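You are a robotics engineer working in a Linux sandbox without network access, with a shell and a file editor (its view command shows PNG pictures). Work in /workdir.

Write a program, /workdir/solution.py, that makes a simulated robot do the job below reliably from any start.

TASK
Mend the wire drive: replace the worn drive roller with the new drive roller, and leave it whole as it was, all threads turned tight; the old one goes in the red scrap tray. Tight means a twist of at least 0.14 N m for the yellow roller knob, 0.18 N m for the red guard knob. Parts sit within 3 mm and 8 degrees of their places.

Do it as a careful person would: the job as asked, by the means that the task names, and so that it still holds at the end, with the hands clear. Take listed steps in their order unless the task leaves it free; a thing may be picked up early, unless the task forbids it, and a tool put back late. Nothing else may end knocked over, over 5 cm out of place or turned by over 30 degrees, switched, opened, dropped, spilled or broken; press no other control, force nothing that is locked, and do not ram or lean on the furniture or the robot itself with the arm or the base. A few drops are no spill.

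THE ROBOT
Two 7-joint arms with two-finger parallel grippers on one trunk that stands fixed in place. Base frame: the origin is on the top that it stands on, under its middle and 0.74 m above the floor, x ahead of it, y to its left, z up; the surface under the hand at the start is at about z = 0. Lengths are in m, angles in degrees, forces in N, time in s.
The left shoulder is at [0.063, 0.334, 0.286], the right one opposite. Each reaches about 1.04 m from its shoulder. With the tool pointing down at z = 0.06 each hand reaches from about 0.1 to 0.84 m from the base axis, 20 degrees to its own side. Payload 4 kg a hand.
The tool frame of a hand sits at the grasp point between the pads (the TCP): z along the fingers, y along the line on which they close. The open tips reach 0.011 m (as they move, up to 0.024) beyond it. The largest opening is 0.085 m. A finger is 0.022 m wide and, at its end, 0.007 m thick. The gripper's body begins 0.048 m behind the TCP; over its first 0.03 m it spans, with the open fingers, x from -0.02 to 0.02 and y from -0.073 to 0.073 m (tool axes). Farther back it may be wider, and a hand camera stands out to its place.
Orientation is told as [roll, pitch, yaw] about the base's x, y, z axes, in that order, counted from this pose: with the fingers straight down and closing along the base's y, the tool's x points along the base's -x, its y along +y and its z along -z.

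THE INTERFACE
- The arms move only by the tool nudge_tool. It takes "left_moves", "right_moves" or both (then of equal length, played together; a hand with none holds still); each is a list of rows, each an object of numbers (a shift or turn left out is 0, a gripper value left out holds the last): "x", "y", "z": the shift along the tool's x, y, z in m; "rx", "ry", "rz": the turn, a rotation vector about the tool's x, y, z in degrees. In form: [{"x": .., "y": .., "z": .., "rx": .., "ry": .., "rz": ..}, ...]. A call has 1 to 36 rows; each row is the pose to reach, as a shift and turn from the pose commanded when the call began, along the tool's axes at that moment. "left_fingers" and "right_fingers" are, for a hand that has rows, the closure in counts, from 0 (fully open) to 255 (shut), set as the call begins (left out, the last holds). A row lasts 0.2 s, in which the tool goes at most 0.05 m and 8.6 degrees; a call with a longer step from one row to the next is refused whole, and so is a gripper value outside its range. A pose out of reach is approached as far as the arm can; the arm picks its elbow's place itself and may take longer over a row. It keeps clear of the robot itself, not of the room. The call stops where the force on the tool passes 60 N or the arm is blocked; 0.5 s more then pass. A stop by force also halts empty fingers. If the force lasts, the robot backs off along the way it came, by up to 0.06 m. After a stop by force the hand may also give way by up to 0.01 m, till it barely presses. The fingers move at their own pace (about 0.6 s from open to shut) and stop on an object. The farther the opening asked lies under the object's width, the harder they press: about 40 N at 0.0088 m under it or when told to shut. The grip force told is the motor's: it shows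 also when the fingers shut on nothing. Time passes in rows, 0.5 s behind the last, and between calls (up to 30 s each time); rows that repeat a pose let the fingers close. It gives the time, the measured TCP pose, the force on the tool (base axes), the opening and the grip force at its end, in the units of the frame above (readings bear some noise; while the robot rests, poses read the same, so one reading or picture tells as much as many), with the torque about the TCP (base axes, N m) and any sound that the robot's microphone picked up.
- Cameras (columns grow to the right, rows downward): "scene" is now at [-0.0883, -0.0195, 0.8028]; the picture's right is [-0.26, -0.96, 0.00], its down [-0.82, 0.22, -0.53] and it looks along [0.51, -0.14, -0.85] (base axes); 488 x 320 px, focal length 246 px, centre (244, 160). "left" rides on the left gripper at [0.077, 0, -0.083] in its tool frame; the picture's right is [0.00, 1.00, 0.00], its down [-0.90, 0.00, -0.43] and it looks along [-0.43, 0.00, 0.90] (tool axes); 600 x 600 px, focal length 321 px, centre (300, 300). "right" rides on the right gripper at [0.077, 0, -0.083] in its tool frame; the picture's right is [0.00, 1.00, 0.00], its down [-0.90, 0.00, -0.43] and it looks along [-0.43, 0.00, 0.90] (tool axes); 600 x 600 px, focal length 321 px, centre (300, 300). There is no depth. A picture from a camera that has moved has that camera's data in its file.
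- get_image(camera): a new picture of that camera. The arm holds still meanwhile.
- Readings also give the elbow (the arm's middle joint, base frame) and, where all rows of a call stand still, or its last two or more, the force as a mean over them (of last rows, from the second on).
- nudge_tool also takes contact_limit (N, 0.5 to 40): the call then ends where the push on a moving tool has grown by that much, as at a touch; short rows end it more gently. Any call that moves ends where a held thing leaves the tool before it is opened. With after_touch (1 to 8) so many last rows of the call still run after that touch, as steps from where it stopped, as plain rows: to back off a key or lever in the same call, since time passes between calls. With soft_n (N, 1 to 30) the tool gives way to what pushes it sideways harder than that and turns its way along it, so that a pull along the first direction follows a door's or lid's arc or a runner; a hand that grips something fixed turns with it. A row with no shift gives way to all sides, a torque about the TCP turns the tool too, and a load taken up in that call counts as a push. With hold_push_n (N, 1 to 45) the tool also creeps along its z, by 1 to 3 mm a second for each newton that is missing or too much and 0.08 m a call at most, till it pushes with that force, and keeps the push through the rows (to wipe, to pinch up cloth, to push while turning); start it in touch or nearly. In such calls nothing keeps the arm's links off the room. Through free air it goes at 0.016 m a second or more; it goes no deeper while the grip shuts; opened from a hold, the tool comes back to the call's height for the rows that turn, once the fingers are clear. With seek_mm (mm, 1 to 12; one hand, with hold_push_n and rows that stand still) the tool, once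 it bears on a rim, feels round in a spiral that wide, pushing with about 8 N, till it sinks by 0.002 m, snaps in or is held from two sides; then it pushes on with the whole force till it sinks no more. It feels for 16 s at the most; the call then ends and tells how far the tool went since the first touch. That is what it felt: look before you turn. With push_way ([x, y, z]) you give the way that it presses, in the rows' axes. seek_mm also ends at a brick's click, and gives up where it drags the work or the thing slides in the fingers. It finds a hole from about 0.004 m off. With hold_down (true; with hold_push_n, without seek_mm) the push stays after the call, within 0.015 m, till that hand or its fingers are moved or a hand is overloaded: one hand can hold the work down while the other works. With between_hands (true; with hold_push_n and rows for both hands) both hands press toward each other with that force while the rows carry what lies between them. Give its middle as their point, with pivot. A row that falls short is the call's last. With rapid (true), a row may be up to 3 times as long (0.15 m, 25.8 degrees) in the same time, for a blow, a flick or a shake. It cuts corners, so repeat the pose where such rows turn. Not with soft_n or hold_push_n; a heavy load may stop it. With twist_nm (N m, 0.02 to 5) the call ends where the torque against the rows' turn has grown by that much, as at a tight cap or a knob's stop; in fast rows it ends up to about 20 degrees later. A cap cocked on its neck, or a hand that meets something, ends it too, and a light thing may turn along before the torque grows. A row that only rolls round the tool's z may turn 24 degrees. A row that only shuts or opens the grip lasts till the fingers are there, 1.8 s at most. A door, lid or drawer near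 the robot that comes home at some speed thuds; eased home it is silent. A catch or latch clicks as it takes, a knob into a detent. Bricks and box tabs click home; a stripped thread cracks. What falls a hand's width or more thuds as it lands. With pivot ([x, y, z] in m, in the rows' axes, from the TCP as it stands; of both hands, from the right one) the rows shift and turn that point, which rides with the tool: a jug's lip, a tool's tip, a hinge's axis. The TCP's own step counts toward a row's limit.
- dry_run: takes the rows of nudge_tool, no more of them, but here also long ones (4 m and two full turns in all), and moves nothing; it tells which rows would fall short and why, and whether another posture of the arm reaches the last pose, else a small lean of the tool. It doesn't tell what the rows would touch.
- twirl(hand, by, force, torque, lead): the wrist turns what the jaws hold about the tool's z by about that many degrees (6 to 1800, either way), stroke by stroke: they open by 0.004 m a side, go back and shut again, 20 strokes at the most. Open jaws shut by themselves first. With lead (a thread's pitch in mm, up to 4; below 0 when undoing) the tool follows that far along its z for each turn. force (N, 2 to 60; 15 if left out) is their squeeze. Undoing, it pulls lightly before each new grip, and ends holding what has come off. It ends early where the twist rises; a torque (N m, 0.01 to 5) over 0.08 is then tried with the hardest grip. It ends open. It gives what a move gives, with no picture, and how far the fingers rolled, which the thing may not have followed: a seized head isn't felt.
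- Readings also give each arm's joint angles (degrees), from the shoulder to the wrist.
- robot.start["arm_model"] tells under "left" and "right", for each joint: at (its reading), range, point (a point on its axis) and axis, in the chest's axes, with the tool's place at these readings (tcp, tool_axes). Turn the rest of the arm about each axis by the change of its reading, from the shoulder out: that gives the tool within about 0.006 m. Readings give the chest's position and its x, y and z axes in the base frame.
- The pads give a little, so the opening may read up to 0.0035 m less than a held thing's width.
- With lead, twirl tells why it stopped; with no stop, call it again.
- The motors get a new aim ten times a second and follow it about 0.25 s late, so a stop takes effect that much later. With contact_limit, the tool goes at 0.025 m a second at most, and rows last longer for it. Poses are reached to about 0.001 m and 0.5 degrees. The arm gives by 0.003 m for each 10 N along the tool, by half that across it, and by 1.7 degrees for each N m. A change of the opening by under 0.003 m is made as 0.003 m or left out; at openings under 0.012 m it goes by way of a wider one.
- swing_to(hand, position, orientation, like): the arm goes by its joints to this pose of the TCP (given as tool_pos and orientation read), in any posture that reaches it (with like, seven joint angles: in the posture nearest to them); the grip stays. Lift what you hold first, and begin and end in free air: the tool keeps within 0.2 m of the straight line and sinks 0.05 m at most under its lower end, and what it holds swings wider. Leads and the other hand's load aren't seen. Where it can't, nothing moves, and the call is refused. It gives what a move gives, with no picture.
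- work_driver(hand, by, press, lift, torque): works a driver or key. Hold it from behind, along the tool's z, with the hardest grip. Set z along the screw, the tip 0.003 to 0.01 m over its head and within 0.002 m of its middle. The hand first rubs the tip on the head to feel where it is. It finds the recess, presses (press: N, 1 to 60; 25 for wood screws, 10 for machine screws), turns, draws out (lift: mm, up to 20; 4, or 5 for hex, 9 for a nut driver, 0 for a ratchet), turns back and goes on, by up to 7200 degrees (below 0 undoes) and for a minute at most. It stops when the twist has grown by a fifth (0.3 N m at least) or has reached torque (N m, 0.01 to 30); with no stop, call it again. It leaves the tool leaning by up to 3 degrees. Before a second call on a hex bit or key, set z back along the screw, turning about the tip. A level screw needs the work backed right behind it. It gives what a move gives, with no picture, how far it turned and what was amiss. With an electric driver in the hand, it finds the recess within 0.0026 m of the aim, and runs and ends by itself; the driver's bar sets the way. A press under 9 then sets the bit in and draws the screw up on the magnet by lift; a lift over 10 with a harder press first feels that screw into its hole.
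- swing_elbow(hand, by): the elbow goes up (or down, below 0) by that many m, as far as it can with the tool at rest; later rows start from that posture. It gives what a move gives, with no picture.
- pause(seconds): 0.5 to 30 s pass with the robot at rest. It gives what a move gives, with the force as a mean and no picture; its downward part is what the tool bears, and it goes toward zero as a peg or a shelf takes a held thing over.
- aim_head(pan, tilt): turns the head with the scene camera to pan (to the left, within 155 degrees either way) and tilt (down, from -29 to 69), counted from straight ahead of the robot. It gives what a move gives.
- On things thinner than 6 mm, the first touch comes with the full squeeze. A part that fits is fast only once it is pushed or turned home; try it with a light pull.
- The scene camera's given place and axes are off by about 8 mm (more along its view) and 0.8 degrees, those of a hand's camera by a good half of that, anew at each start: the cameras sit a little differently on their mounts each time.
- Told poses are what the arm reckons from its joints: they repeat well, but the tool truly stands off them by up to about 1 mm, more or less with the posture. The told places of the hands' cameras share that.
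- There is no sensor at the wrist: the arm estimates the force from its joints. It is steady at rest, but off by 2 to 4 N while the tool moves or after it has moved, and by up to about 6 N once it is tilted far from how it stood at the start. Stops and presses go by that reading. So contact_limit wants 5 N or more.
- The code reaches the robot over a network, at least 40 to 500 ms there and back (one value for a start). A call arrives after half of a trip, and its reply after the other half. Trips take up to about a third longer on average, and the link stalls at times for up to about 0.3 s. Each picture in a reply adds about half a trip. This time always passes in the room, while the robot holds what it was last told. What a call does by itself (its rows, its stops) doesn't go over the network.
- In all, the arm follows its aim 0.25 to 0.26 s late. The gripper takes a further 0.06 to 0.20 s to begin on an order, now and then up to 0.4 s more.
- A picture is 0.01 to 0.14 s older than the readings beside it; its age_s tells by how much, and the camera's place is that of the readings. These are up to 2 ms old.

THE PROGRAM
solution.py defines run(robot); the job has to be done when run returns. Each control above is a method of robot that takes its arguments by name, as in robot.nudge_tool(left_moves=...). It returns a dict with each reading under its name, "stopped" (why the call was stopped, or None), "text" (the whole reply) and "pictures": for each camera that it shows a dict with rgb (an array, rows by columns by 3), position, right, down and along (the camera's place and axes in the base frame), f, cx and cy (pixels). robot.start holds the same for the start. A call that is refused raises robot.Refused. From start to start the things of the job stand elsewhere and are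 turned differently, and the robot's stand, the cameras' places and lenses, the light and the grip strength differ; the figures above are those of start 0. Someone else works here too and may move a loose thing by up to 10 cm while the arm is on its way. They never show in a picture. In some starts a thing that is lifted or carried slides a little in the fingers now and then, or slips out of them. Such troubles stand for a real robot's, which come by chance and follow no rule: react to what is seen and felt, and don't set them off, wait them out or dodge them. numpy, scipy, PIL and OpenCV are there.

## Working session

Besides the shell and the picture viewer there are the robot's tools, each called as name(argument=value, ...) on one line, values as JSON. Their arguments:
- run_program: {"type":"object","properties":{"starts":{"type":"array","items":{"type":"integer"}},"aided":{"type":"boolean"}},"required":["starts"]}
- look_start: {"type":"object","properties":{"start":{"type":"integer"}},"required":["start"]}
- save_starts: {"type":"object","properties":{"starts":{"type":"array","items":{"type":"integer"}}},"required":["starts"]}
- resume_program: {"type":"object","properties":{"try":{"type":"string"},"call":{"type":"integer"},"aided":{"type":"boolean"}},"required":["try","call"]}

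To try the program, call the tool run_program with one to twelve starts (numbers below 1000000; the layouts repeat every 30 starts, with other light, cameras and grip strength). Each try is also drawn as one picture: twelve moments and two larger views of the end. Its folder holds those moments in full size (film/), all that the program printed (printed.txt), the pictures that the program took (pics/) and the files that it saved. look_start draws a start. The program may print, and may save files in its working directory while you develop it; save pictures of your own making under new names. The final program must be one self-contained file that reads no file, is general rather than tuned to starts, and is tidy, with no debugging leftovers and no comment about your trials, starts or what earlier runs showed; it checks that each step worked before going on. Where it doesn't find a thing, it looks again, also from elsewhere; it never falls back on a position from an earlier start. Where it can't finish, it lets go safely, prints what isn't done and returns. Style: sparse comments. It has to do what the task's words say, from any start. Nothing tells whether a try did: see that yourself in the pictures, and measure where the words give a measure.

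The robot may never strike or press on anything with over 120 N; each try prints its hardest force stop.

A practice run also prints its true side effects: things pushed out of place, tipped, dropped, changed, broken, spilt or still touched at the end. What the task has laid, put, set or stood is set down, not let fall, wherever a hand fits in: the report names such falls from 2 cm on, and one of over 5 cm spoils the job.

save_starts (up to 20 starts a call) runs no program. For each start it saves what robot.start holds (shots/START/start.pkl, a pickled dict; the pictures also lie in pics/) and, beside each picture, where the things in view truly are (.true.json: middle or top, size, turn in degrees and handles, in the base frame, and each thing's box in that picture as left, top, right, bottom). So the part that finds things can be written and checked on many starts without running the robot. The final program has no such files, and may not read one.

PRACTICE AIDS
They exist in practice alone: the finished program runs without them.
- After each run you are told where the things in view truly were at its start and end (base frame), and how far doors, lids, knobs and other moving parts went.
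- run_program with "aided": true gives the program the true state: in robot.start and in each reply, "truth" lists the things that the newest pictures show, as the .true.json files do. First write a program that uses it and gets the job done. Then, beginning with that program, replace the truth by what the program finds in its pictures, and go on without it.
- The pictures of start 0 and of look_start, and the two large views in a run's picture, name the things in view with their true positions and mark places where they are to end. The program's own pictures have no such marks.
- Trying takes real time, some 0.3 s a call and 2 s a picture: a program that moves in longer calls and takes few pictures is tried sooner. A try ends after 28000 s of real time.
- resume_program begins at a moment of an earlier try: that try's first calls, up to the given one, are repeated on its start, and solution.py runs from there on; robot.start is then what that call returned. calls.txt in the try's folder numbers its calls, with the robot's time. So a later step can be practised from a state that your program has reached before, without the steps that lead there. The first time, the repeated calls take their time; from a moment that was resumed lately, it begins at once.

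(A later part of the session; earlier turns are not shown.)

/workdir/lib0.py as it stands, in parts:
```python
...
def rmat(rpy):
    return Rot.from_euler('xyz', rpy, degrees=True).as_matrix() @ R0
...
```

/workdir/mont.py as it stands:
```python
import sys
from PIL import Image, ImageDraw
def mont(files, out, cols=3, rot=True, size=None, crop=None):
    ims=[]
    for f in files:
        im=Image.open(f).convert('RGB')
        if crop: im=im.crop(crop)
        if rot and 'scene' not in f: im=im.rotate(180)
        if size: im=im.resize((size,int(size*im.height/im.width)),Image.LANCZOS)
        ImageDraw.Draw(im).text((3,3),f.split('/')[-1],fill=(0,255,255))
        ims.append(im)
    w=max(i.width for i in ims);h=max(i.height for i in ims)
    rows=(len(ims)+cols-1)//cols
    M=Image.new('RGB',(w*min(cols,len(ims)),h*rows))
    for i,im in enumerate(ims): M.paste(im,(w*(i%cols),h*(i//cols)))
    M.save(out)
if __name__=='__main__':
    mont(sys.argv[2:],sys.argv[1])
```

View /workdir/view/a.png

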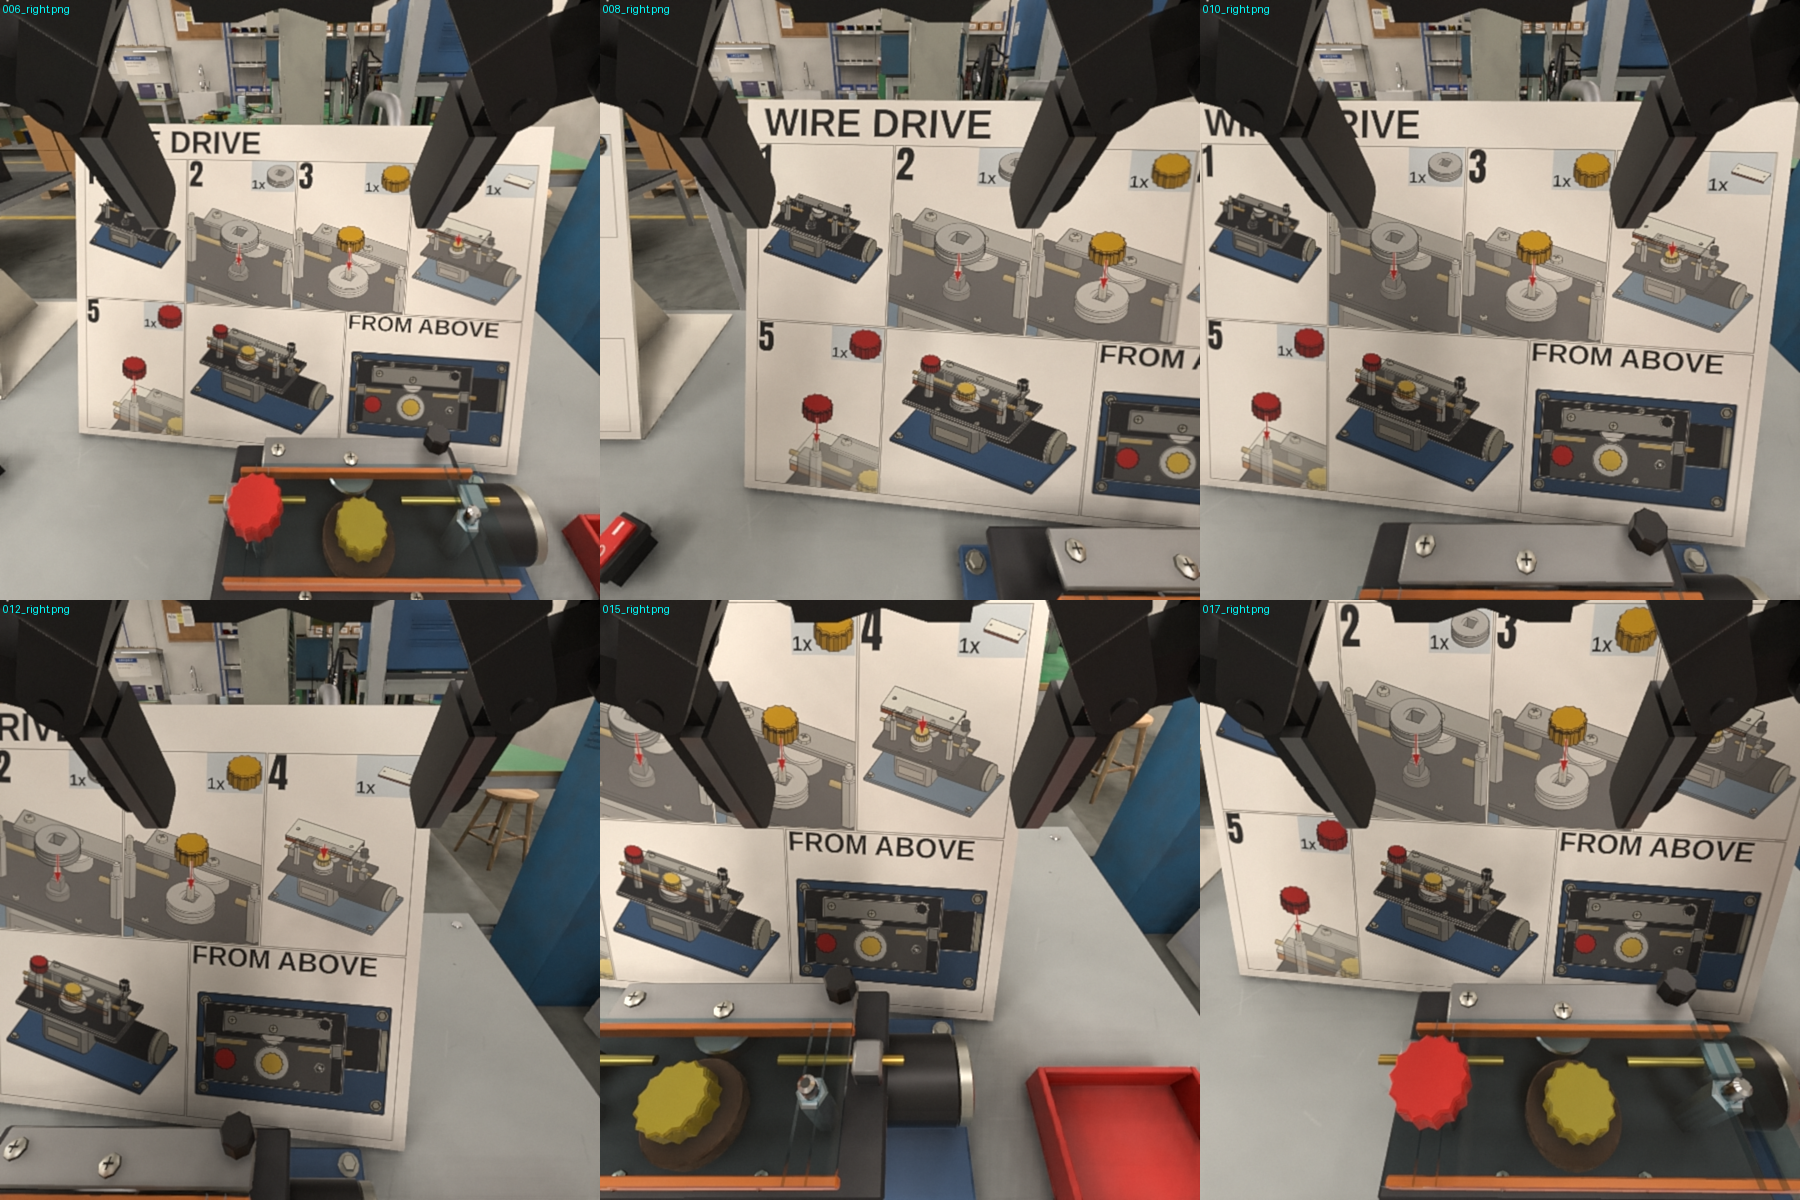

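View /workdir/view/b.png

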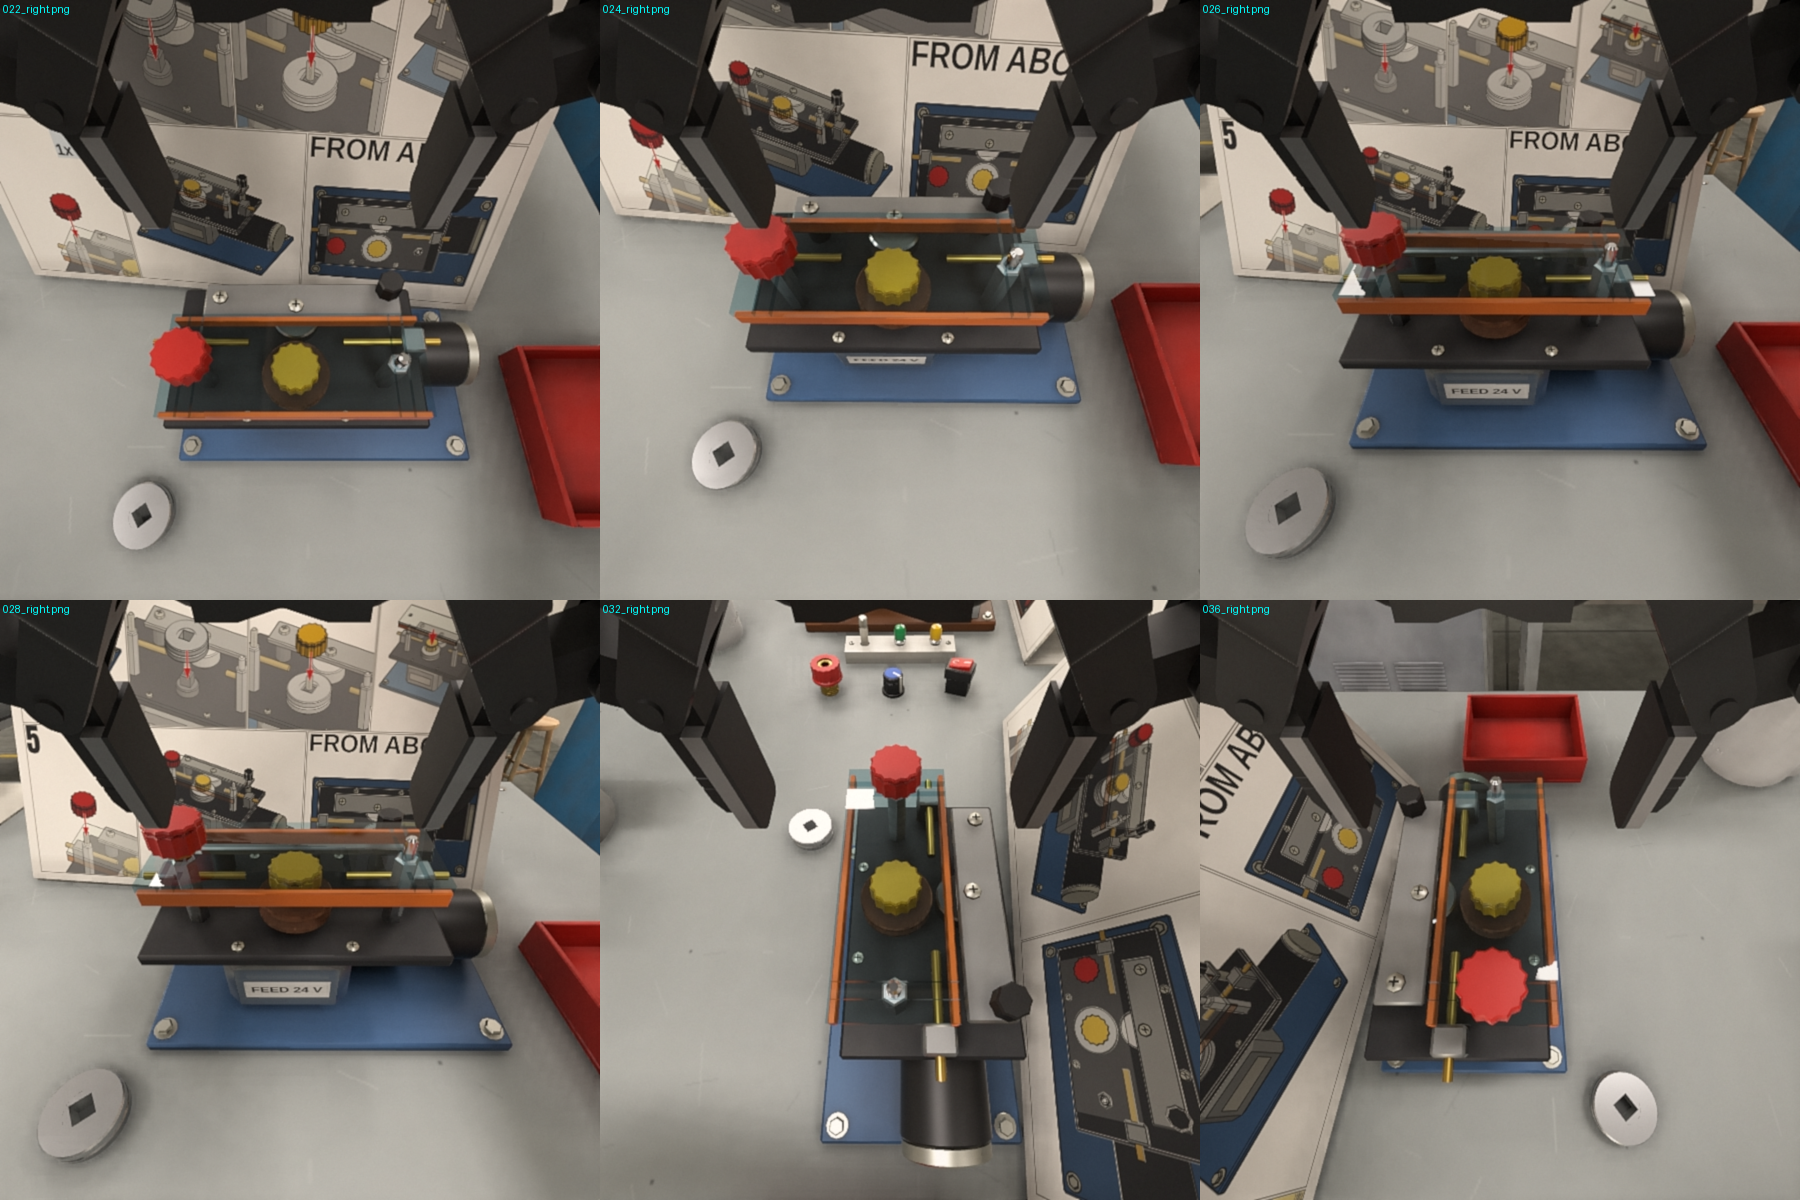

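```bash
cd /workdir; cat > kin.py <<'EOF'
import numpy as np, pickle
from scipy.spatial.transform import Rotation as Rot
from lib0 import rmat
class Kin:
    def __init__(s, start, side):
        m = start['arm_model'][side]
        C, c = np.array(start['chest axes']).T, np.array(start['chest position'])
        s.q0 = np.radians(m['at']); s.lim = np.radians(m['range'])
        s.pt = np.array(m['point']) @ C.T + c
        s.ax = np.array(m['axis']) @ C.T; s.ax /= np.linalg.norm(s.ax,axis=1)[:,None]
        s.tcp = C @ m['tcp'] + c; s.Rt = C @ np.array(m['tool_axes']).T
    def fk(s, q):
        R, t = np.eye(3), np.zeros(3); P, A = [], []
        Q = Rot.from_rotvec(s.ax * (q - s.q0)[:, None]).as_matrix()
        for i in range(7):
            P.append(R @ s.pt[i] + t); A.append(R @ s.ax[i])
            t = t + R @ (s.pt[i] - Q[i] @ s.pt[i]); R = R @ Q[i]
        return R @ s.tcp + t, R @ s.Rt, np.array(P), np.array(A)
    def ik(s, p, R, q, fix=2):
        q = np.array(q, float)
        for _ in range(100):
            t, M, P, A = s.fk(q)
            e = np.r_[p - t, 0.3*Rot.from_matrix(R @ M.T).as_rotvec()]
            if np.linalg.norm(e) < 1e-4: return q
            J = np.vstack([np.cross(A, t - P).T, 0.3*A.T]); J[:, fix] = 0
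            d = J.T @ np.linalg.solve(J @ J.T + 1e-4 * np.eye(6), e)
            q = q + d * min(1, 0.4 / np.abs(d).max())
        return None
if __name__=='__main__':
    st = pickle.load(open('shots/0/start.pkl','rb'))
    np.set_printoptions(precision=1,suppress=True)
    for side,seed in (('right',[30,20,0,110,0,50,-100]),('left',[60,20,0,110,0,50,100])):
        K=Kin(st,side)
        for p in [(0.325,-0.115,0.14),(0.275,-0.165,0.10),(0.375,-0.06,0.14),(0.25,-0.34,0.03),(0.28,-0.34,0.03),(0.35,-0.39,0.03),(0.192,-0.15,0.03),(0.111,0.005,0.03),(0.127,0.103,0.03),(0.335,0.121,0.03)]:
            for yaw in (0,90,-90):
                q=K.ik(np.array(p),rmat([0,0,yaw]),np.radians(seed))
                if yaw==0: print(side,p,None if q is None else (np.degrees(q)+180)%360-180,end=' ')
                else: print(yaw,None if q is None else round((np.degrees(q[6])+180)%360-180),end=' ')
            print()
EOF
python3 kin.py; python3 -c "
import pickle
for s in range(30):
    d=pickle.load(open(f'/workdir/shots/{s}/start.pkl','rb'))
    print(s,d['left_joint angles'],d['right_joint angles'])
"
```

```text
right (0.325, -0.115, 0.14) [ 38.8  18.5   0.  120.1  -0.   41.5 141.2] 90 -129 -90 51 
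right (0.275, -0.165, 0.1) [ 37.2  17.3   0.  135.   -0.   27.7 142.8] 90 -127 -90 53 
right (0.375, -0.06, 0.14) [ 40.4  26.1   0.  106.9  -0.   47.  139.6] 90 -130 -90 50 
right (0.25, -0.34, 0.03) [  -3.4   29.1    0.   153.5    0.    -2.6 -176.6] 90 -87 -90 93 
right (0.28, -0.34, 0.03) [  -2.9   29.1    0.   148.1   -0.1    2.8 -177. ] 90 -87 -90 93 
right (0.35, -0.39, 0.03) [ -11.9   31.6    0.   134.4    0.    14.  -168.1] 90 -78 -90 102 
right (0.192, -0.15, 0.03) [ 53.4  29.2   0.  147.5  -0.2   3.3 126.9] 90 -143 -90 36 
right (0.111, 0.005, 0.03) [ 81.1  33.7   0.  126.7  -0.   19.5  98.9] 90 -171 -90 9 
right (0.127, 0.103, 0.03) [ 81.   40.3   0.  107.9   0.   31.8  99. ] 90 -171 -90 9 
right (0.335, 0.121, 0.03) [ 58.5  47.9   0.   88.7  -0.   43.4 121.5] 90 -148 -90 32 
left (0.325, -0.115, 0.14) [ 59.1  37.2   0.   85.9  -0.   56.9 120.9] 90 31 -90 -149 
left (0.275, -0.165, 0.1) [ 66.4  42.8   0.   83.3  -0.   53.9 113.6] 90 24 -90 -156 
left (0.375, -0.06, 0.14) [ 50.9  35.3   0.   89.5  -0.   55.1 129.1] 90 39 -90 -141 
left (0.25, -0.34, 0.03) [ 74.   70.    0.   36.7  -0.   73.3 105.9] 90 16 -90 -164 
left (0.28, -0.34, 0.03) [ 71.7  72.    0.   32.   -0.   76.  108.3] 90 18 -90 -162 
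left (0.35, -0.39, 0.03) None 90 None -90 None 
left (0.192, -0.15, 0.03) [ 74.5  45.2   0.   95.5  -0.   39.4 105.5] 90 16 -90 -165 
left (0.111, 0.005, 0.03) [ 80.8  33.2   0.  128.5   0.   18.3  99.1] 90 9 -90 -171 
left (0.127, 0.103, 0.03) [ 73.2  29.5   0.  145.1  -0.    5.4 106.7] 90 17 -90 -163 
left (0.335, 0.121, 0.03) [ 37.   34.1   0.  125.5  -0.   20.3 143. ] 90 53 -90 -127 
0 [38.5, 45.0, 3.5, 35.1, -2.5, 99.9, 143.6] [94.4, -22.1, 63.1, 99.1, 19.6, 91.1, 147.3]
1 [32.8, 45.6, -15.0, 34.5, 10.9, 100.7, 138.6] [4.4, 11.2, 38.1, 86.8, -6.9, 84.2, -146.2]
2 [45.3, 32.3, 7.3, 50.8, -3.9, 97.0, 140.5] [-15.5, 19.1, 30.1, 77.9, -9.5, 85.5, -135.1]
3 [50.5, 35.8, 14.9, 45.9, -8.7, 99.2, 140.2] [-15.2, 16.5, 29.9, 79.9, -8.2, 85.7, -135.3]
4 [21.9, 37.5, -21.1, 47.8, 12.7, 96.5, 142.5] [31.8, 24.5, 66.6, 87.8, -22.6, 82.5, -144.1]
5 [37.7, 49.9, -11.4, 33.9, 8.8, 96.7, 135.9] [14.8, 19.8, 50.8, 85.8, -15.4, 81.6, -143.2]
6 [40.2, 50.6, -3.1, 27.2, 2.5, 102.2, 138.3] [-4.7, 5.3, 30.3, 93.5, -2.7, 81.9, -144.8]
7 [37.1, 49.2, -11.6, 35.3, 8.8, 96.0, 136.1] [31.0, 17.1, 69.2, 82.6, -16.0, 91.1, -143.0]
8 [37.4, 42.9, 3.3, 40.5, -2.3, 96.6, 144.9] [29.5, 23.2, 66.2, 87.1, -21.1, 83.5, -142.7]
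9 [28.8, 39.7, -11.2, 48.6, 7.1, 92.2, 142.9] [94.0, -23.1, 61.3, 97.4, 20.2, 93.9, 146.7]
10 [60.6, 27.7, 16.0, 57.1, -7.4, 96.1, 132.8] [-9.1, 15.0, 34.6, 78.4, -8.5, 89.1, -137.1]
11 [43.7, 32.6, 4.7, 45.9, -2.6, 101.5, 139.8] [34.7, 10.9, 60.9, 93.9, -9.6, 80.9, -152.8]
12 [26.0, 22.8, -12.1, 60.3, 4.7, 97.1, 143.4] [13.9, 22.6, 54.4, 77.5, -18.2, 88.9, -141.2]
13 [29.3, 44.1, -19.1, 46.6, 13.1, 90.9, 137.1] [13.6, 21.9, 54.3, 78.5, -17.6, 88.5, -140.9]
14 [28.7, 42.9, -19.0, 40.7, 12.9, 97.7, 139.0] [10.5, 12.5, 44.6, 92.8, -9.0, 78.4, -144.8]
15 [46.2, 33.7, 7.1, 48.5, -3.9, 97.9, 139.2] [18.3, 19.3, 55.5, 82.8, -15.9, 86.1, -143.3]
16 [28.9, 44.0, -19.4, 46.9, 13.3, 90.8, 137.1] [49.1, 19.0, 91.7, 99.0, -19.2, 82.2, -134.6]
17 [36.0, 31.4, -9.7, 47.5, 5.1, 101.3, 136.7] [-13.6, 1.3, 14.9, 86.8, -0.4, 91.9, -151.5]
18 [18.6, 34.7, -21.3, 52.4, 11.9, 94.7, 144.7] [92.2, -25.3, 56.8, 95.1, 21.2, 98.9, 145.4]
19 [37.6, 49.8, -11.4, 34.0, 8.8, 96.6, 136.0] [-58.5, -5.9, -27.3, 93.0, -2.6, 92.3, -148.7]
20 [32.6, 43.1, -9.6, 39.3, 6.6, 98.0, 141.3] [0.2, 6.6, 32.3, 85.6, -3.5, 88.8, -148.0]
21 [25.1, 25.9, -18.8, 56.3, 8.3, 98.9, 139.2] [27.3, 24.4, 69.0, 77.2, -22.7, 93.2, -141.5]
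22 [29.5, 43.5, -17.0, 47.5, 11.6, 90.3, 138.1] [39.5, 23.8, 72.1, 89.7, -22.7, 83.1, -146.1]
23 [43.5, 31.8, 4.6, 49.8, -2.4, 98.4, 140.0] [39.5, 27.0, 74.3, 86.9, -26.0, 85.6, -144.9]
24 [34.5, 27.9, -6.5, 53.7, 3.1, 98.5, 140.1] [-0.6, 6.5, 32.1, 81.3, -3.4, 93.2, -147.7]
25 [36.1, 26.7, -1.6, 54.7, 0.7, 98.6, 142.7] [26.1, 16.1, 54.6, 93.9, -13.5, 76.9, -149.6]
26 [30.2, 39.3, -7.1, 42.6, 4.5, 98.3, 144.9] [24.8, 12.9, 61.2, 78.5, -11.3, 95.0, -145.2]
27 [50.7, 37.9, 14.6, 38.8, -9.2, 104.1, 138.7] [2.6, 22.9, 41.1, 80.9, -15.0, 81.6, -141.5]
28 [23.3, 37.6, -18.1, 51.0, 11.0, 92.7, 142.6] [110.6, -28.1, 65.3, 91.8, 25.7, 99.7, 136.5]
29 [43.1, 31.2, 4.2, 52.1, -2.2, 96.8, 140.3] [25.5, 12.6, 61.6, 82.4, -11.0, 91.4, -144.7]
```

```bash
cd /workdir; cat > lib1.py <<'EOF'
import numpy as np
from scipy.spatial.transform import Rotation as Rot
R0 = np.diag([-1.0, 1.0, -1.0])
def rmat(rpy):
    return Rot.from_euler('xyz', rpy, degrees=True).as_matrix() @ R0
def counts(w): return int(np.clip(round(255*(1-w/0.0853)),0,255))
class Arm:
    def __init__(s, robot, side):
        s.robot, s.side, s.r = robot, side, robot.start
        s.n=0
    @property
    def p(s): return np.array(s.r[s.side + '_tool_pos'])
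    @property
    def R(s): return rmat(s.r[s.side + '_orientation'])
    def rows(s, p, R, step=0.04, turn=8.0, hold=0):
        d = s.R.T @ (np.array(p) - s.p)
        w = Rot.from_matrix(s.R.T @ R).as_rotvec(degrees=True)
        n = int(max(1, np.ceil(np.linalg.norm(d) / step), np.ceil(np.linalg.norm(w) / turn)))
        rows = [dict(zip(('x','y','z','rx','ry','rz'), map(float, np.r_[d, w] * (i + 1) / n))) for i in range(n)]
        return rows + [rows[-1]] * hold
    def go(s, p, rpy=(0,0,0), step=0.04, turn=8.0, hold=0, fingers=None, **kw):
        R = rmat(rpy)
        rows = s.rows(p, R, step, turn, hold)
        return s.nudge(rows,fingers,**kw)
    def nudge(s,rows,fingers=None,**kw):
        if fingers is not None: kw[s.side + '_fingers'] = fingers
        s.r = s.robot.nudge_tool(**{s.side + '_moves': rows}, **kw)
        s.say('go')
        return s.r
    def grip(s,c): return s.nudge([{}],c)
    def call(s,name,**kw):
        s.r=getattr(s.robot,name)(hand=s.side,**kw); s.say(name); return s.r
    def say(s, tag):
        r, k = s.r, s.side
        print(tag, r['t'], r[k+'_tool_pos'], r[k+'_orientation'], 'F', r[k+'_ft_force'], 'T', r[k+'_ft_torque'], 'w', r[k+'_width'], r[k+'_grasp_force'], 'J', [round(a) for a in r[k+'_joint angles']], r['stopped'])
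        for l in r['text'].split('\n'):
            if not l.startswith(('t:','left_','right_','chest','head pan','left joints','right joints')): print('    |',l)
    def pic(s,*names):
        r=s.robot.get_image(camera=s.side)
        for t in r.get('truth',[]):
            if any(n in t['name'] for n in names) and 'centre' in t: print('    truth',t['name'],t['centre'],t['yaw'],t['tilt'])
        return r['pictures'][s.side]
EOF
cat lib1.py > solution.py; cat >> solution.py <<'EOF'
def run(robot):
    L, A = Arm(robot,'left'), Arm(robot,'right')
    L.go([0.40,0.30,0.40])
    A.call('swing_to',position=[0.325,-0.115,0.30],orientation=[0,0,0],like=[39,15,0,100,0,60,141])
    A.go([0.325,-0.06,0.18],(0,0,-90),fingers=counts(0.045))
    A.pic('knob')
    A.go([0.325,-0.06,0.141],(0,0,-90),step=0.01,hold=1)
    A.pic('knob')
    A.grip(255)
    A.pic('knob')
    r=A.call('twirl',by=-360,force=30,lead=-1.0)
    print(r['text'], list(r))
    A.pic('knob')
    A.call('twirl',by=-360,force=30,lead=-1.0)
    A.pic('knob')
    A.call('twirl',by=-1000,force=30,lead=-1.0)
    A.pic('knob')
EOF
```

```text
(no output)
```

run_program(starts=[0], aided=true)

```text
start 0: the program ran to its end; ended at 155 s after 14 calls; force stops 0; side effects: none; picture: runs/005_start0/film.png
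truly, at the start (base frame, m): new drive roller middle [0.244, -0.007, 0.006], turned 36.0 degrees; clear roller guard middle [0.325, -0.115, 0.108], turned -90.0 degrees; yellow roller knob middle [0.325, -0.115, 0.097], turned -90.0 degrees; red guard knob middle [0.325, -0.06, 0.122], turned -90.0 degrees; worn drive roller middle [0.325, -0.115, 0.082], turned -90.0 degrees; red scrap tray top [0.3, -0.34, 0.004], turned -90.0 degrees; drive leaflet middle [0.517, -0.076, 0.133], turned -96.0 degrees; red scrap tray middle [0.3, -0.34, 0.015], turned -90.0 degrees; mains rocker middle [0.395, 0.205, 0.017], turned -110.0 degrees
truly, at the end (base frame, m): new drive roller middle [0.244, -0.007, 0.006], turned 36.0 degrees; clear roller guard middle [0.325, -0.115, 0.108], turned -90.0 degrees; yellow roller knob middle [0.325, -0.115, 0.097], turned -90.0 degrees; red guard knob middle [0.325, -0.06, 0.126], turned -91.0 degrees; worn drive roller middle [0.325, -0.115, 0.082], turned -90.0 degrees; red scrap tray top [0.3, -0.34, 0.004], turned -90.0 degrees; drive leaflet middle [0.517, -0.076, 0.133], turned -96.0 degrees; blue pointer knob middle [0.317, 0.205, 0.011], turned -130.0 degrees; mains rocker middle [0.395, 0.205, 0.017], turned -110.0 degrees; red cable socket middle [0.24, 0.205, 0.017], turned -90.0 degrees; red scrap tray middle [0.3, -0.34, 0.015], turned -90.0 degrees; green lamp lens middle [0.325, 0.28, 0.019], turned -90.0 degrees; panel fuse middle [0.28, 0.28, 0.023], turned 180.0 degrees; yellow lamp lens middle [0.37, 0.28, 0.019], turned -90.0 degrees; panel leaflet middle [0.579, 0.465, 0.133], turned -90.0 degrees
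   truth red guard knob [0.325, -0.06, 0.122] -90.0 0
    truth blue pointer knob [0.317, 0.205, 0.011] -130.0 0
twirl 48.4 [0.3249, -0.0594, 0.1428] [-0.1, 0.1, 89.3] F [-1.2, -0.8, 0.3] T [0.21, -0.08, -0.15] w 0.0407 0.1 J [-1, 46, -75, 112, 51, 65, 173] None
    | fingers rolled: -360.0
    | strokes: 4
t: 48.4
left_tool_pos: [0.399, 0.2999, 0.4]
left_orientation: [0.0, 0.0, -0.1]
left_ft_force: [0.0, -0.4, 1.4]
left_mean force: [-0.06, -0.31, 1.45]
left_ft_torque: [0.0, 0.16, -0.07]
left_width: 0.0853
left_grasp_force: 0.1
left_joint angles: [11.3, 3.4, 6.9, 86.0, -0.4, 90.6, 175.7]
left_elbow: [0.0861, 0.3299, 0.7059]
right_tool_pos: [0.3249, -0.0594, 0.1428]
right_orientation: [-0.1, 0.1, 89.3]
right_ft_force: [-1.2, -0.8, 0.3]
right_mean force: [-1.23, -0.73, 0.27]
right_ft_torque: [0.21, -0.08, -0.15]
right_width: 0.0407
right_grasp_force: 0.1
right_joint angles: [-0.6, 46.1, -75.3, 111.8, 50.6, 64.9, 173.2]
right_elbow: [0.3589, -0.343, 0.5819]
chest position: [-0.0, 0.0001, 0.286]
chest axes: [[1.0, 0.0, 0.0], [0.0, 1.0, 0.0], [0.0, 0.0, 1.0]]
head pan, tilt: [-15.2, 58.0]
fingers rolled: -360.0
strokes: 4 ['stopped', 'text', 't', 'left_tool_pos', 'left_orientation', 'left_ft_force', 'left_mean force', 'left_ft_torque', 'left_width', 'left_grasp_force', 'left_joint angles', 'left_elbow', 'right_tool_pos', 'right_orientation', 'right_ft_force', 'right_mean force', 'right_ft_torque', 'right_width', 'right_grasp_force', 'right_joint angles', 'right_elbow', 'chest position', 'chest axes', 'head pan, tilt', 'fingers rolled', 'strokes', 'truth', 'pictures']
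    truth yellow roller knob [0.325, -0.115, 0.097] -90.0 0
    truth red guard knob [0.325, -0.06, 0.123] -90.0 0
    truth blue pointer knob [0.317, 0.205, 0.011] -130.0 0
twirl 85.8 [0.3249, -0.0596, 0.1443] [-0.5, 0.1, 89.0] F [-1.0, -2.2, -1.1] T [0.36, -0.02, -0.19] w 0.0407 0.1 J [-1, 47, -77, 112, 52, 66, 171] None
    | fingers rolled: -360.0
    | strokes: 3
    truth yellow roller knob [0.325, -0.115, 0.097] -90.0 0
    truth red guard knob [0.325, -0.06, 0.124] -90.0 0
    truth blue pointer knob [0.317, 0.205, 0.011] -130.0 0
twirl 154.8 [0.3251, -0.06, 0.1461] [0.2, -0.4, 88.8] F [0.5, 0.0, 0.4] T [0.17, 0.22, -0.14] w 0.0407 0.1 J [-2, 48, -78, 112, 52, 67, 172] None
    | fingers rolled: -720.0
    | strokes: 5
    truth yellow roller knob [0.325, -0.115, 0.097] -90.0 0
    truth red guard knob [0.325, -0.06, 0.126] -91.0 0
    truth blue pointer knob [0.317, 0.205, 0.011] -130.0 0
```

```bash
cd /workdir; grep -v '^left_\|^right_\|^chest\|truth' runs/005_start0/printed.txt | cut -c1-220; ls runs/005_start0/pics/*right.png; python3 mont.py view/a.png $(ls runs/005_start0/pics/*right.png | tail -6)
```

```text
go 2.8 [0.3986, 0.3004, 0.4001] [-0.1, -0.1, 0.0] F [0.0, -0.2, 1.5] T [-0.01, 0.15, -0.07] w 0.0853 0.1 J [11, 3, 7, 86, 0, 91, 176] None
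swing_to 6.8 [0.3251, -0.1148, 0.2998] [-0.1, -0.3, 0.3] F [1.7, -2.9, 0.6] T [0.4, 0.28, 0.05] w 0.0853 0.1 J [35, 6, -5, 102, 1, 72, 141] None
go 9.8 [0.3245, -0.0602, 0.1798] [-0.2, -0.1, -90.2] F [0.3, -0.8, 0.4] T [0.2, 0.2, -0.02] w 0.0451 0.1 J [45, 18, 0, 110, 0, 52, 44] None
go 11.5 [0.3251, -0.0595, 0.1414] [-0.3, 0.0, -90.2] F [-0.4, -1.7, 0.4] T [0.29, 0.02, 0.01] w 0.0451 0.0 J [45, 22, -1, 113, 0, 45, 44] None
go 12.8 [0.3253, -0.0595, 0.1414] [-0.3, 0.0, -90.2] F [0.3, -2.0, 1.0] T [0.29, 0.1, -0.1] w 0.0269 40.2 J [45, 22, -1, 113, 0, 45, 44] None
twirl 48.4 [0.3249, -0.0594, 0.1428] [-0.1, 0.1, 89.3] F [-1.2, -0.8, 0.3] T [0.21, -0.08, -0.15] w 0.0407 0.1 J [-1, 46, -75, 112, 51, 65, 173] None
    | fingers rolled: -360.0
    | strokes: 4
t: 48.4
head pan, tilt: [-15.2, 58.0]
fingers rolled: -360.0
twirl 85.8 [0.3249, -0.0596, 0.1443] [-0.5, 0.1, 89.0] F [-1.0, -2.2, -1.1] T [0.36, -0.02, -0.19] w 0.0407 0.1 J [-1, 47, -77, 112, 52, 66, 171] None
    | fingers rolled: -360.0
    | strokes: 3
twirl 154.8 [0.3251, -0.06, 0.1461] [0.2, -0.4, 88.8] F [0.5, 0.0, 0.4] T [0.17, 0.22, -0.14] w 0.0407 0.1 J [-2, 48, -78, 112, 52, 67, 172] None
    | fingers rolled: -720.0
    | strokes: 5
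runs/005_start0/pics/000_right.png
runs/005_start0/pics/005_right.png
runs/005_start0/pics/007_right.png
runs/005_start0/pics/010_right.png
runs/005_start0/pics/013_right.png
runs/005_start0/pics/016_right.png
runs/005_start0/pics/019_right.png
```

View /workdir/view/a.png

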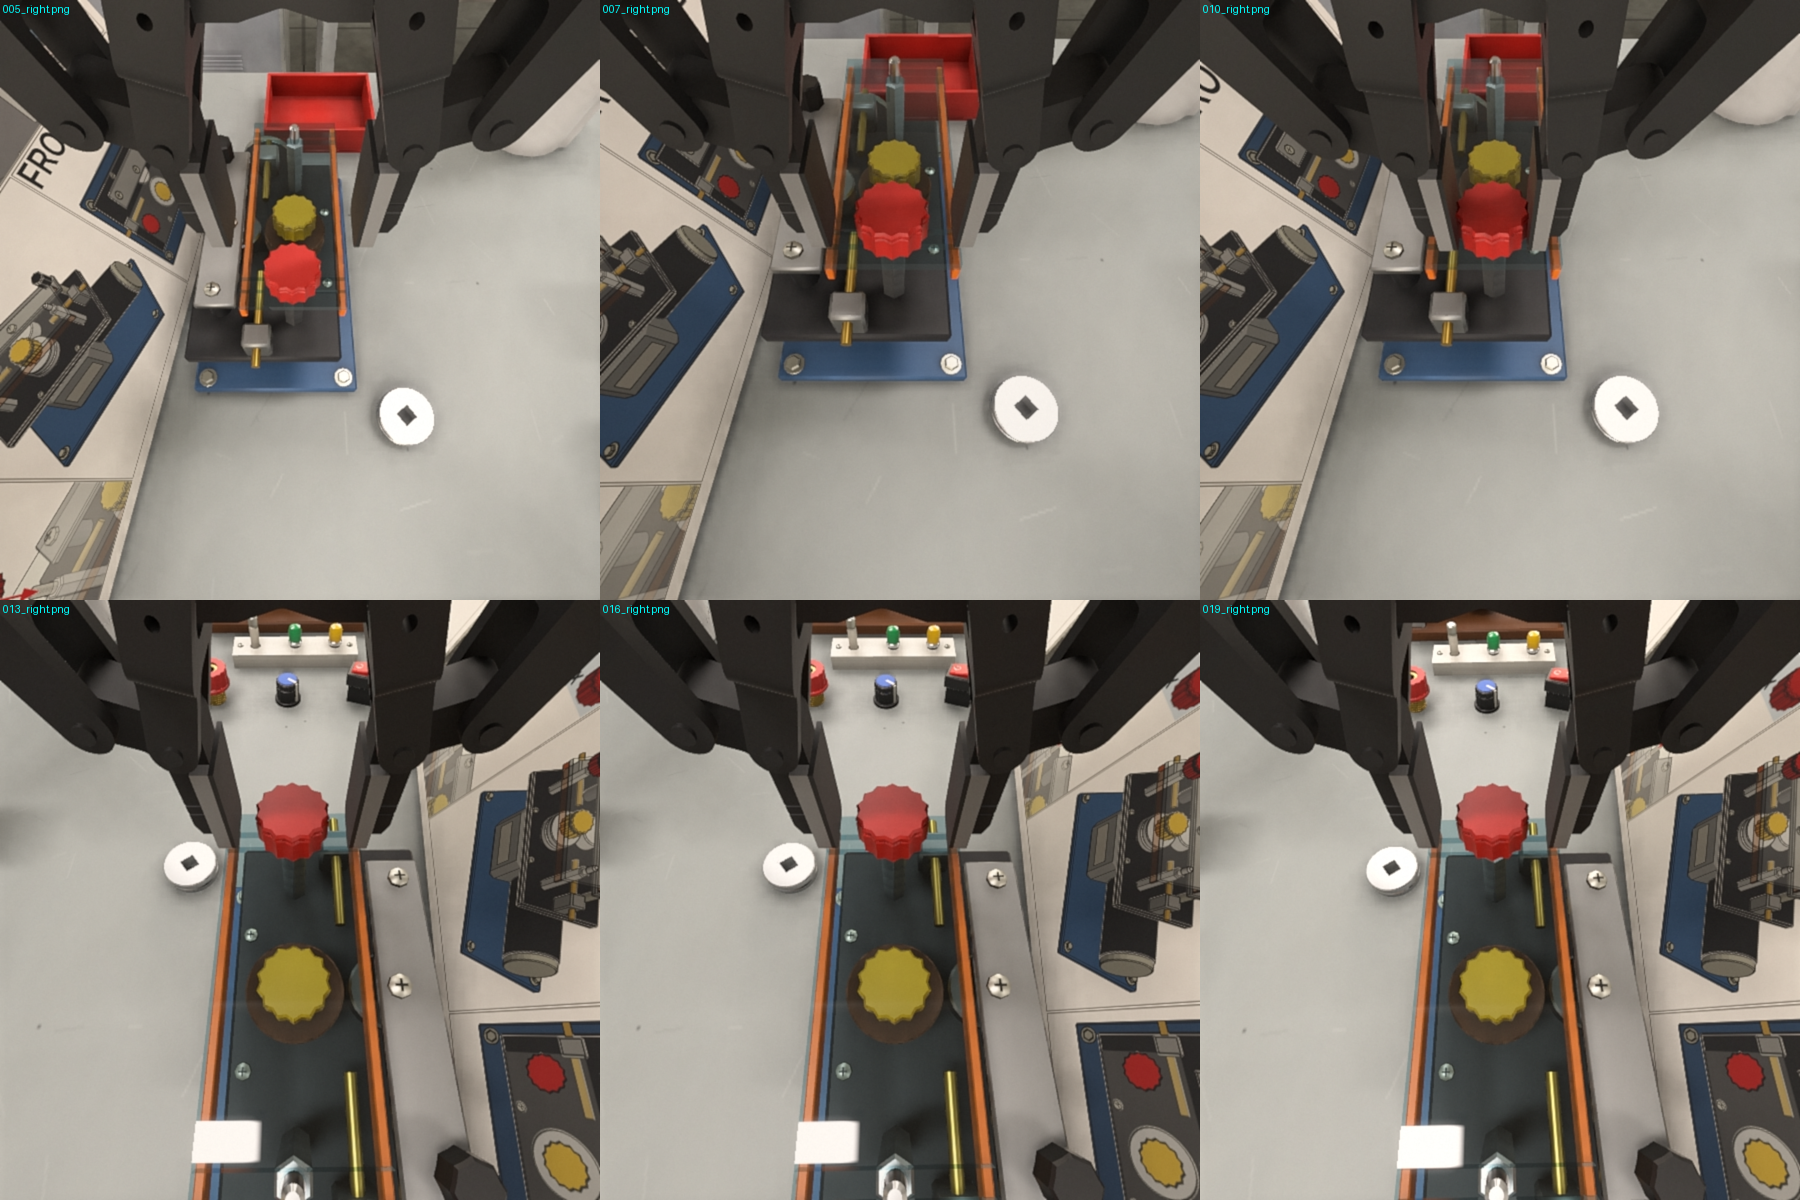

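```bash
cd /workdir; cat lib1.py > solution.py; cat >> solution.py <<'EOF'
def run(robot):
    L, A = Arm(robot,'left'), Arm(robot,'right')
    for i in range(5):
        r=A.call('twirl',by=-720,force=30,lead=-1.0)
        A.pic('red guard')
        if r['right_width']<0.03: break
    p=A.p; y=A.r['right_orientation'][2]
    A.go(p+[0,0,0.03],(0,0,y),step=0.01)
    A.pic('red guard')
    A.go(p+[0,0,0.03],(0,0,0))
    A.pic('red guard')
    A.go([0.20,-0.1,0.17],(0,0,0))
    A.go([0.20,-0.1,0.04],(0,0,0))
    A.go([0.20,-0.1,0.015],(0,0,0),step=0.004,contact_limit=6)
    A.pic('red guard')
    A.grip(counts(0.045))
    A.go([0.20,-0.1,0.17],(0,0,0))
    A.pic('red guard')
EOF
```

```text
(no output)
```

resume_program(try="runs/005_start0", call=14, aided=true)

```text
start 0: the program ran to its end; ended at 255 s after 15 calls; force stops 0; side effects: none; picture: runs/006_start0/film.png
truly, at the start (base frame, m): new drive roller middle [0.244, -0.007, 0.006], turned 36.0 degrees; clear roller guard middle [0.325, -0.115, 0.108], turned -90.0 degrees; yellow roller knob middle [0.325, -0.115, 0.097], turned -90.0 degrees; red guard knob middle [0.325, -0.06, 0.122], turned -90.0 degrees; worn drive roller middle [0.325, -0.115, 0.082], turned -90.0 degrees; red scrap tray top [0.3, -0.34, 0.004], turned -90.0 degrees; drive leaflet middle [0.517, -0.076, 0.133], turned -96.0 degrees; red scrap tray middle [0.3, -0.34, 0.015], turned -90.0 degrees; mains rocker middle [0.395, 0.205, 0.017], turned -110.0 degrees
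truly, at the end (base frame, m): new drive roller middle [0.244, -0.007, 0.006], turned 36.0 degrees; clear roller guard middle [0.325, -0.115, 0.108], turned -90.0 degrees; yellow roller knob middle [0.325, -0.115, 0.097], turned -90.0 degrees; red guard knob middle [0.2, -0.101, 0.009], turned 0.0 degrees; worn drive roller middle [0.325, -0.115, 0.082], turned -90.0 degrees; red scrap tray top [0.3, -0.34, 0.004], turned -90.0 degrees; red scrap tray middle [0.3, -0.34, 0.015], turned -90.0 degrees; drive leaflet middle [0.517, -0.076, 0.133], turned -96.0 degrees; red cable socket middle [0.24, 0.205, 0.017], turned -90.0 degrees; blue pointer knob middle [0.317, 0.205, 0.011], turned -130.0 degrees; mains rocker middle [0.395, 0.205, 0.017], turned -110.0 degrees; panel leaflet middle [0.579, 0.465, 0.133], turned -90.0 degrees
twirl 223.5 [0.3251, -0.0598, 0.1484] [0.0, 0.2, 88.3] F [-2.2, -1.1, 1.4] T [0.27, -0.26, 0.04] w 0.0407 0.0 J [-1, 48, -78, 111, 52, 68, 171] None
    | fingers rolled: -720.0
    | strokes: 5
    truth red guard knob [0.325, -0.06, 0.128] -91.0 0
twirl 242.7 [0.3253, -0.0599, 0.1545] [0.2, 0.1, 88.0] F [-1.7, -1.9, 1.2] T [0.4, -0.13, 0.0] w 0.0269 40.1 J [-2, 49, -81, 111, 52, 70, 170] it has come off its thread and is still held
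    | fingers rolled: -180.0
    | strokes: 2
    | stopped: it has come off its thread and is still held
    truth red guard knob [0.325, -0.061, 0.135] 88.0 0
go 244.0 [0.3248, -0.0599, 0.1843] [0.2, 0.1, 88.0] F [-1.4, -2.3, -0.9] T [0.37, -0.21, 0.0] w 0.0269 40.1 J [-4, 51, -89, 108, 52, 78, 168] None
    truth red guard knob [0.325, -0.061, 0.165] 88.0 0
go 247.1 [0.3252, -0.0597, 0.184] [0.3, -0.4, 0.3] F [-0.3, 0.2, 0.9] T [-0.03, 0.03, -0.02] w 0.0269 40.0 J [0, 34, -68, 109, 36, 62, 98] None
    truth red guard knob [0.325, -0.06, 0.165] 1.0 0
go 248.8 [0.2003, -0.1001, 0.1713] [-0.1, 0.2, -0.1] F [0.5, -1.7, 1.2] T [0.25, 0.22, 0.01] w 0.0269 39.6 J [-2, 23, -77, 127, 29, 51, 87] None
go 250.2 [0.1996, -0.1001, 0.0401] [-0.1, 0.1, -0.1] F [-1.3, -1.6, 1.1] T [0.3, 0.02, -0.04] w 0.0269 39.6 J [27, 36, -43, 138, 61, 27, 58] None
go 251.8 [0.2003, -0.1002, 0.0281] [-0.1, 0.2, -0.1] F [0.5, -2.8, 2.0] T [0.42, 0.25, 0.04] w 0.0269 39.7 J [30, 38, -39, 138, 66, 25, 54] stopped in row 5 (right hand): the force on the tool changed by as much as was asked; the commanded pose now lies on the row's line, as far along as the tool got
    | stopped in row 5 (right hand): the force on the tool changed by as much as was asked; the commanded pose now lies on the row's line, as far along as the tool got
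    truth red guard knob [0.2, -0.101, 0.009] 0.0 0
go 252.9 [0.2003, -0.1002, 0.028] [-0.1, 0.2, -0.1] F [0.6, -2.6, 1.3] T [0.42, 0.25, 0.04] w 0.0447 0.1 J [30, 38, -39, 138, 66, 25, 54] None
go 254.4 [0.1991, -0.1003, 0.1698] [0.1, -0.2, -0.1] F [-1.1, -0.7, 0.8] T [0.12, -0.08, -0.06] w 0.0447 0.0 J [-2, 23, -77, 128, 29, 51, 87] None
    truth red guard knob [0.2, -0.101, 0.009] 0.0 0
```

```bash
cd /workdir; cat lib1.py > solution.py; cat >> solution.py <<'EOF'
def run(robot):
    L, A = Arm(robot,'left'), Arm(robot,'right')
    A.call('swing_to',position=[0.325,-0.115,0.20],orientation=[0,0,-90],like=[39,15,0,100,0,60,51])
    A.go([0.325,-0.115,0.16],(0,0,-90),fingers=counts(0.07),hold=1)
    A.pic('guard')
    A.go([0.325,-0.115,0.125],(0,0,-90),step=0.005,contact_limit=8)
    A.pic('guard')
    A.grip(255)
    A.pic('guard')
    A.go([0.325,-0.115,0.16],(0,0,-90),step=0.005,contact_limit=8)
    A.pic('guard')
    A.go([0.325,-0.115,0.18],(0,0,-90))
    A.go([0.19,-0.01,0.18],(0,0,-90))
    A.go([0.17,0.06,0.04],(0,0,-90))
    A.pic('guard')
    A.go([0.17,0.06,0.015],(0,0,-90),step=0.004,contact_limit=6)
    A.pic('guard')
    A.grip(counts(0.07))
    A.go([0.17,0.06,0.10],(0,0,-90))
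    A.pic('guard')
    A.go([0.17,0.06,0.18],(0,0,-90))
    A.go([0.325,-0.115,0.18],(0,0,-90),fingers=counts(0.04))
    A.pic('yellow')
    A.go([0.325,-0.115,0.116],(0,0,-90),step=0.005,contact_limit=8)
    A.pic('yellow')
    for i in range(6):
        r=A.call('twirl',by=-720,force=30,lead=-1.0)
        A.pic('yellow')
        if r['right_width']<0.03: break
    p=A.p; y=A.r['right_orientation'][2]
    A.go([0.325,-0.115,0.18],(0,0,y),step=0.02)
    A.pic('yellow')
    A.go([0.325,-0.115,0.18],(0,0,0))
    A.go([0.20,-0.04,0.18],(0,0,0))
    A.go([0.20,-0.04,0.04],(0,0,0))
    A.go([0.20,-0.04,0.015],(0,0,0),step=0.004,contact_limit=6)
    A.pic('yellow')
    A.grip(counts(0.045))
    A.go([0.20,-0.04,0.17],(0,0,0))
    A.pic('yellow')
    A.go([0.325,-0.115,0.17],(0,0,0),fingers=counts(0.055))
    A.pic('worn')
    A.go([0.325,-0.115,0.13],(0,0,0),hold=1)
    A.pic('worn')
EOF
```

```text
(no output)
```

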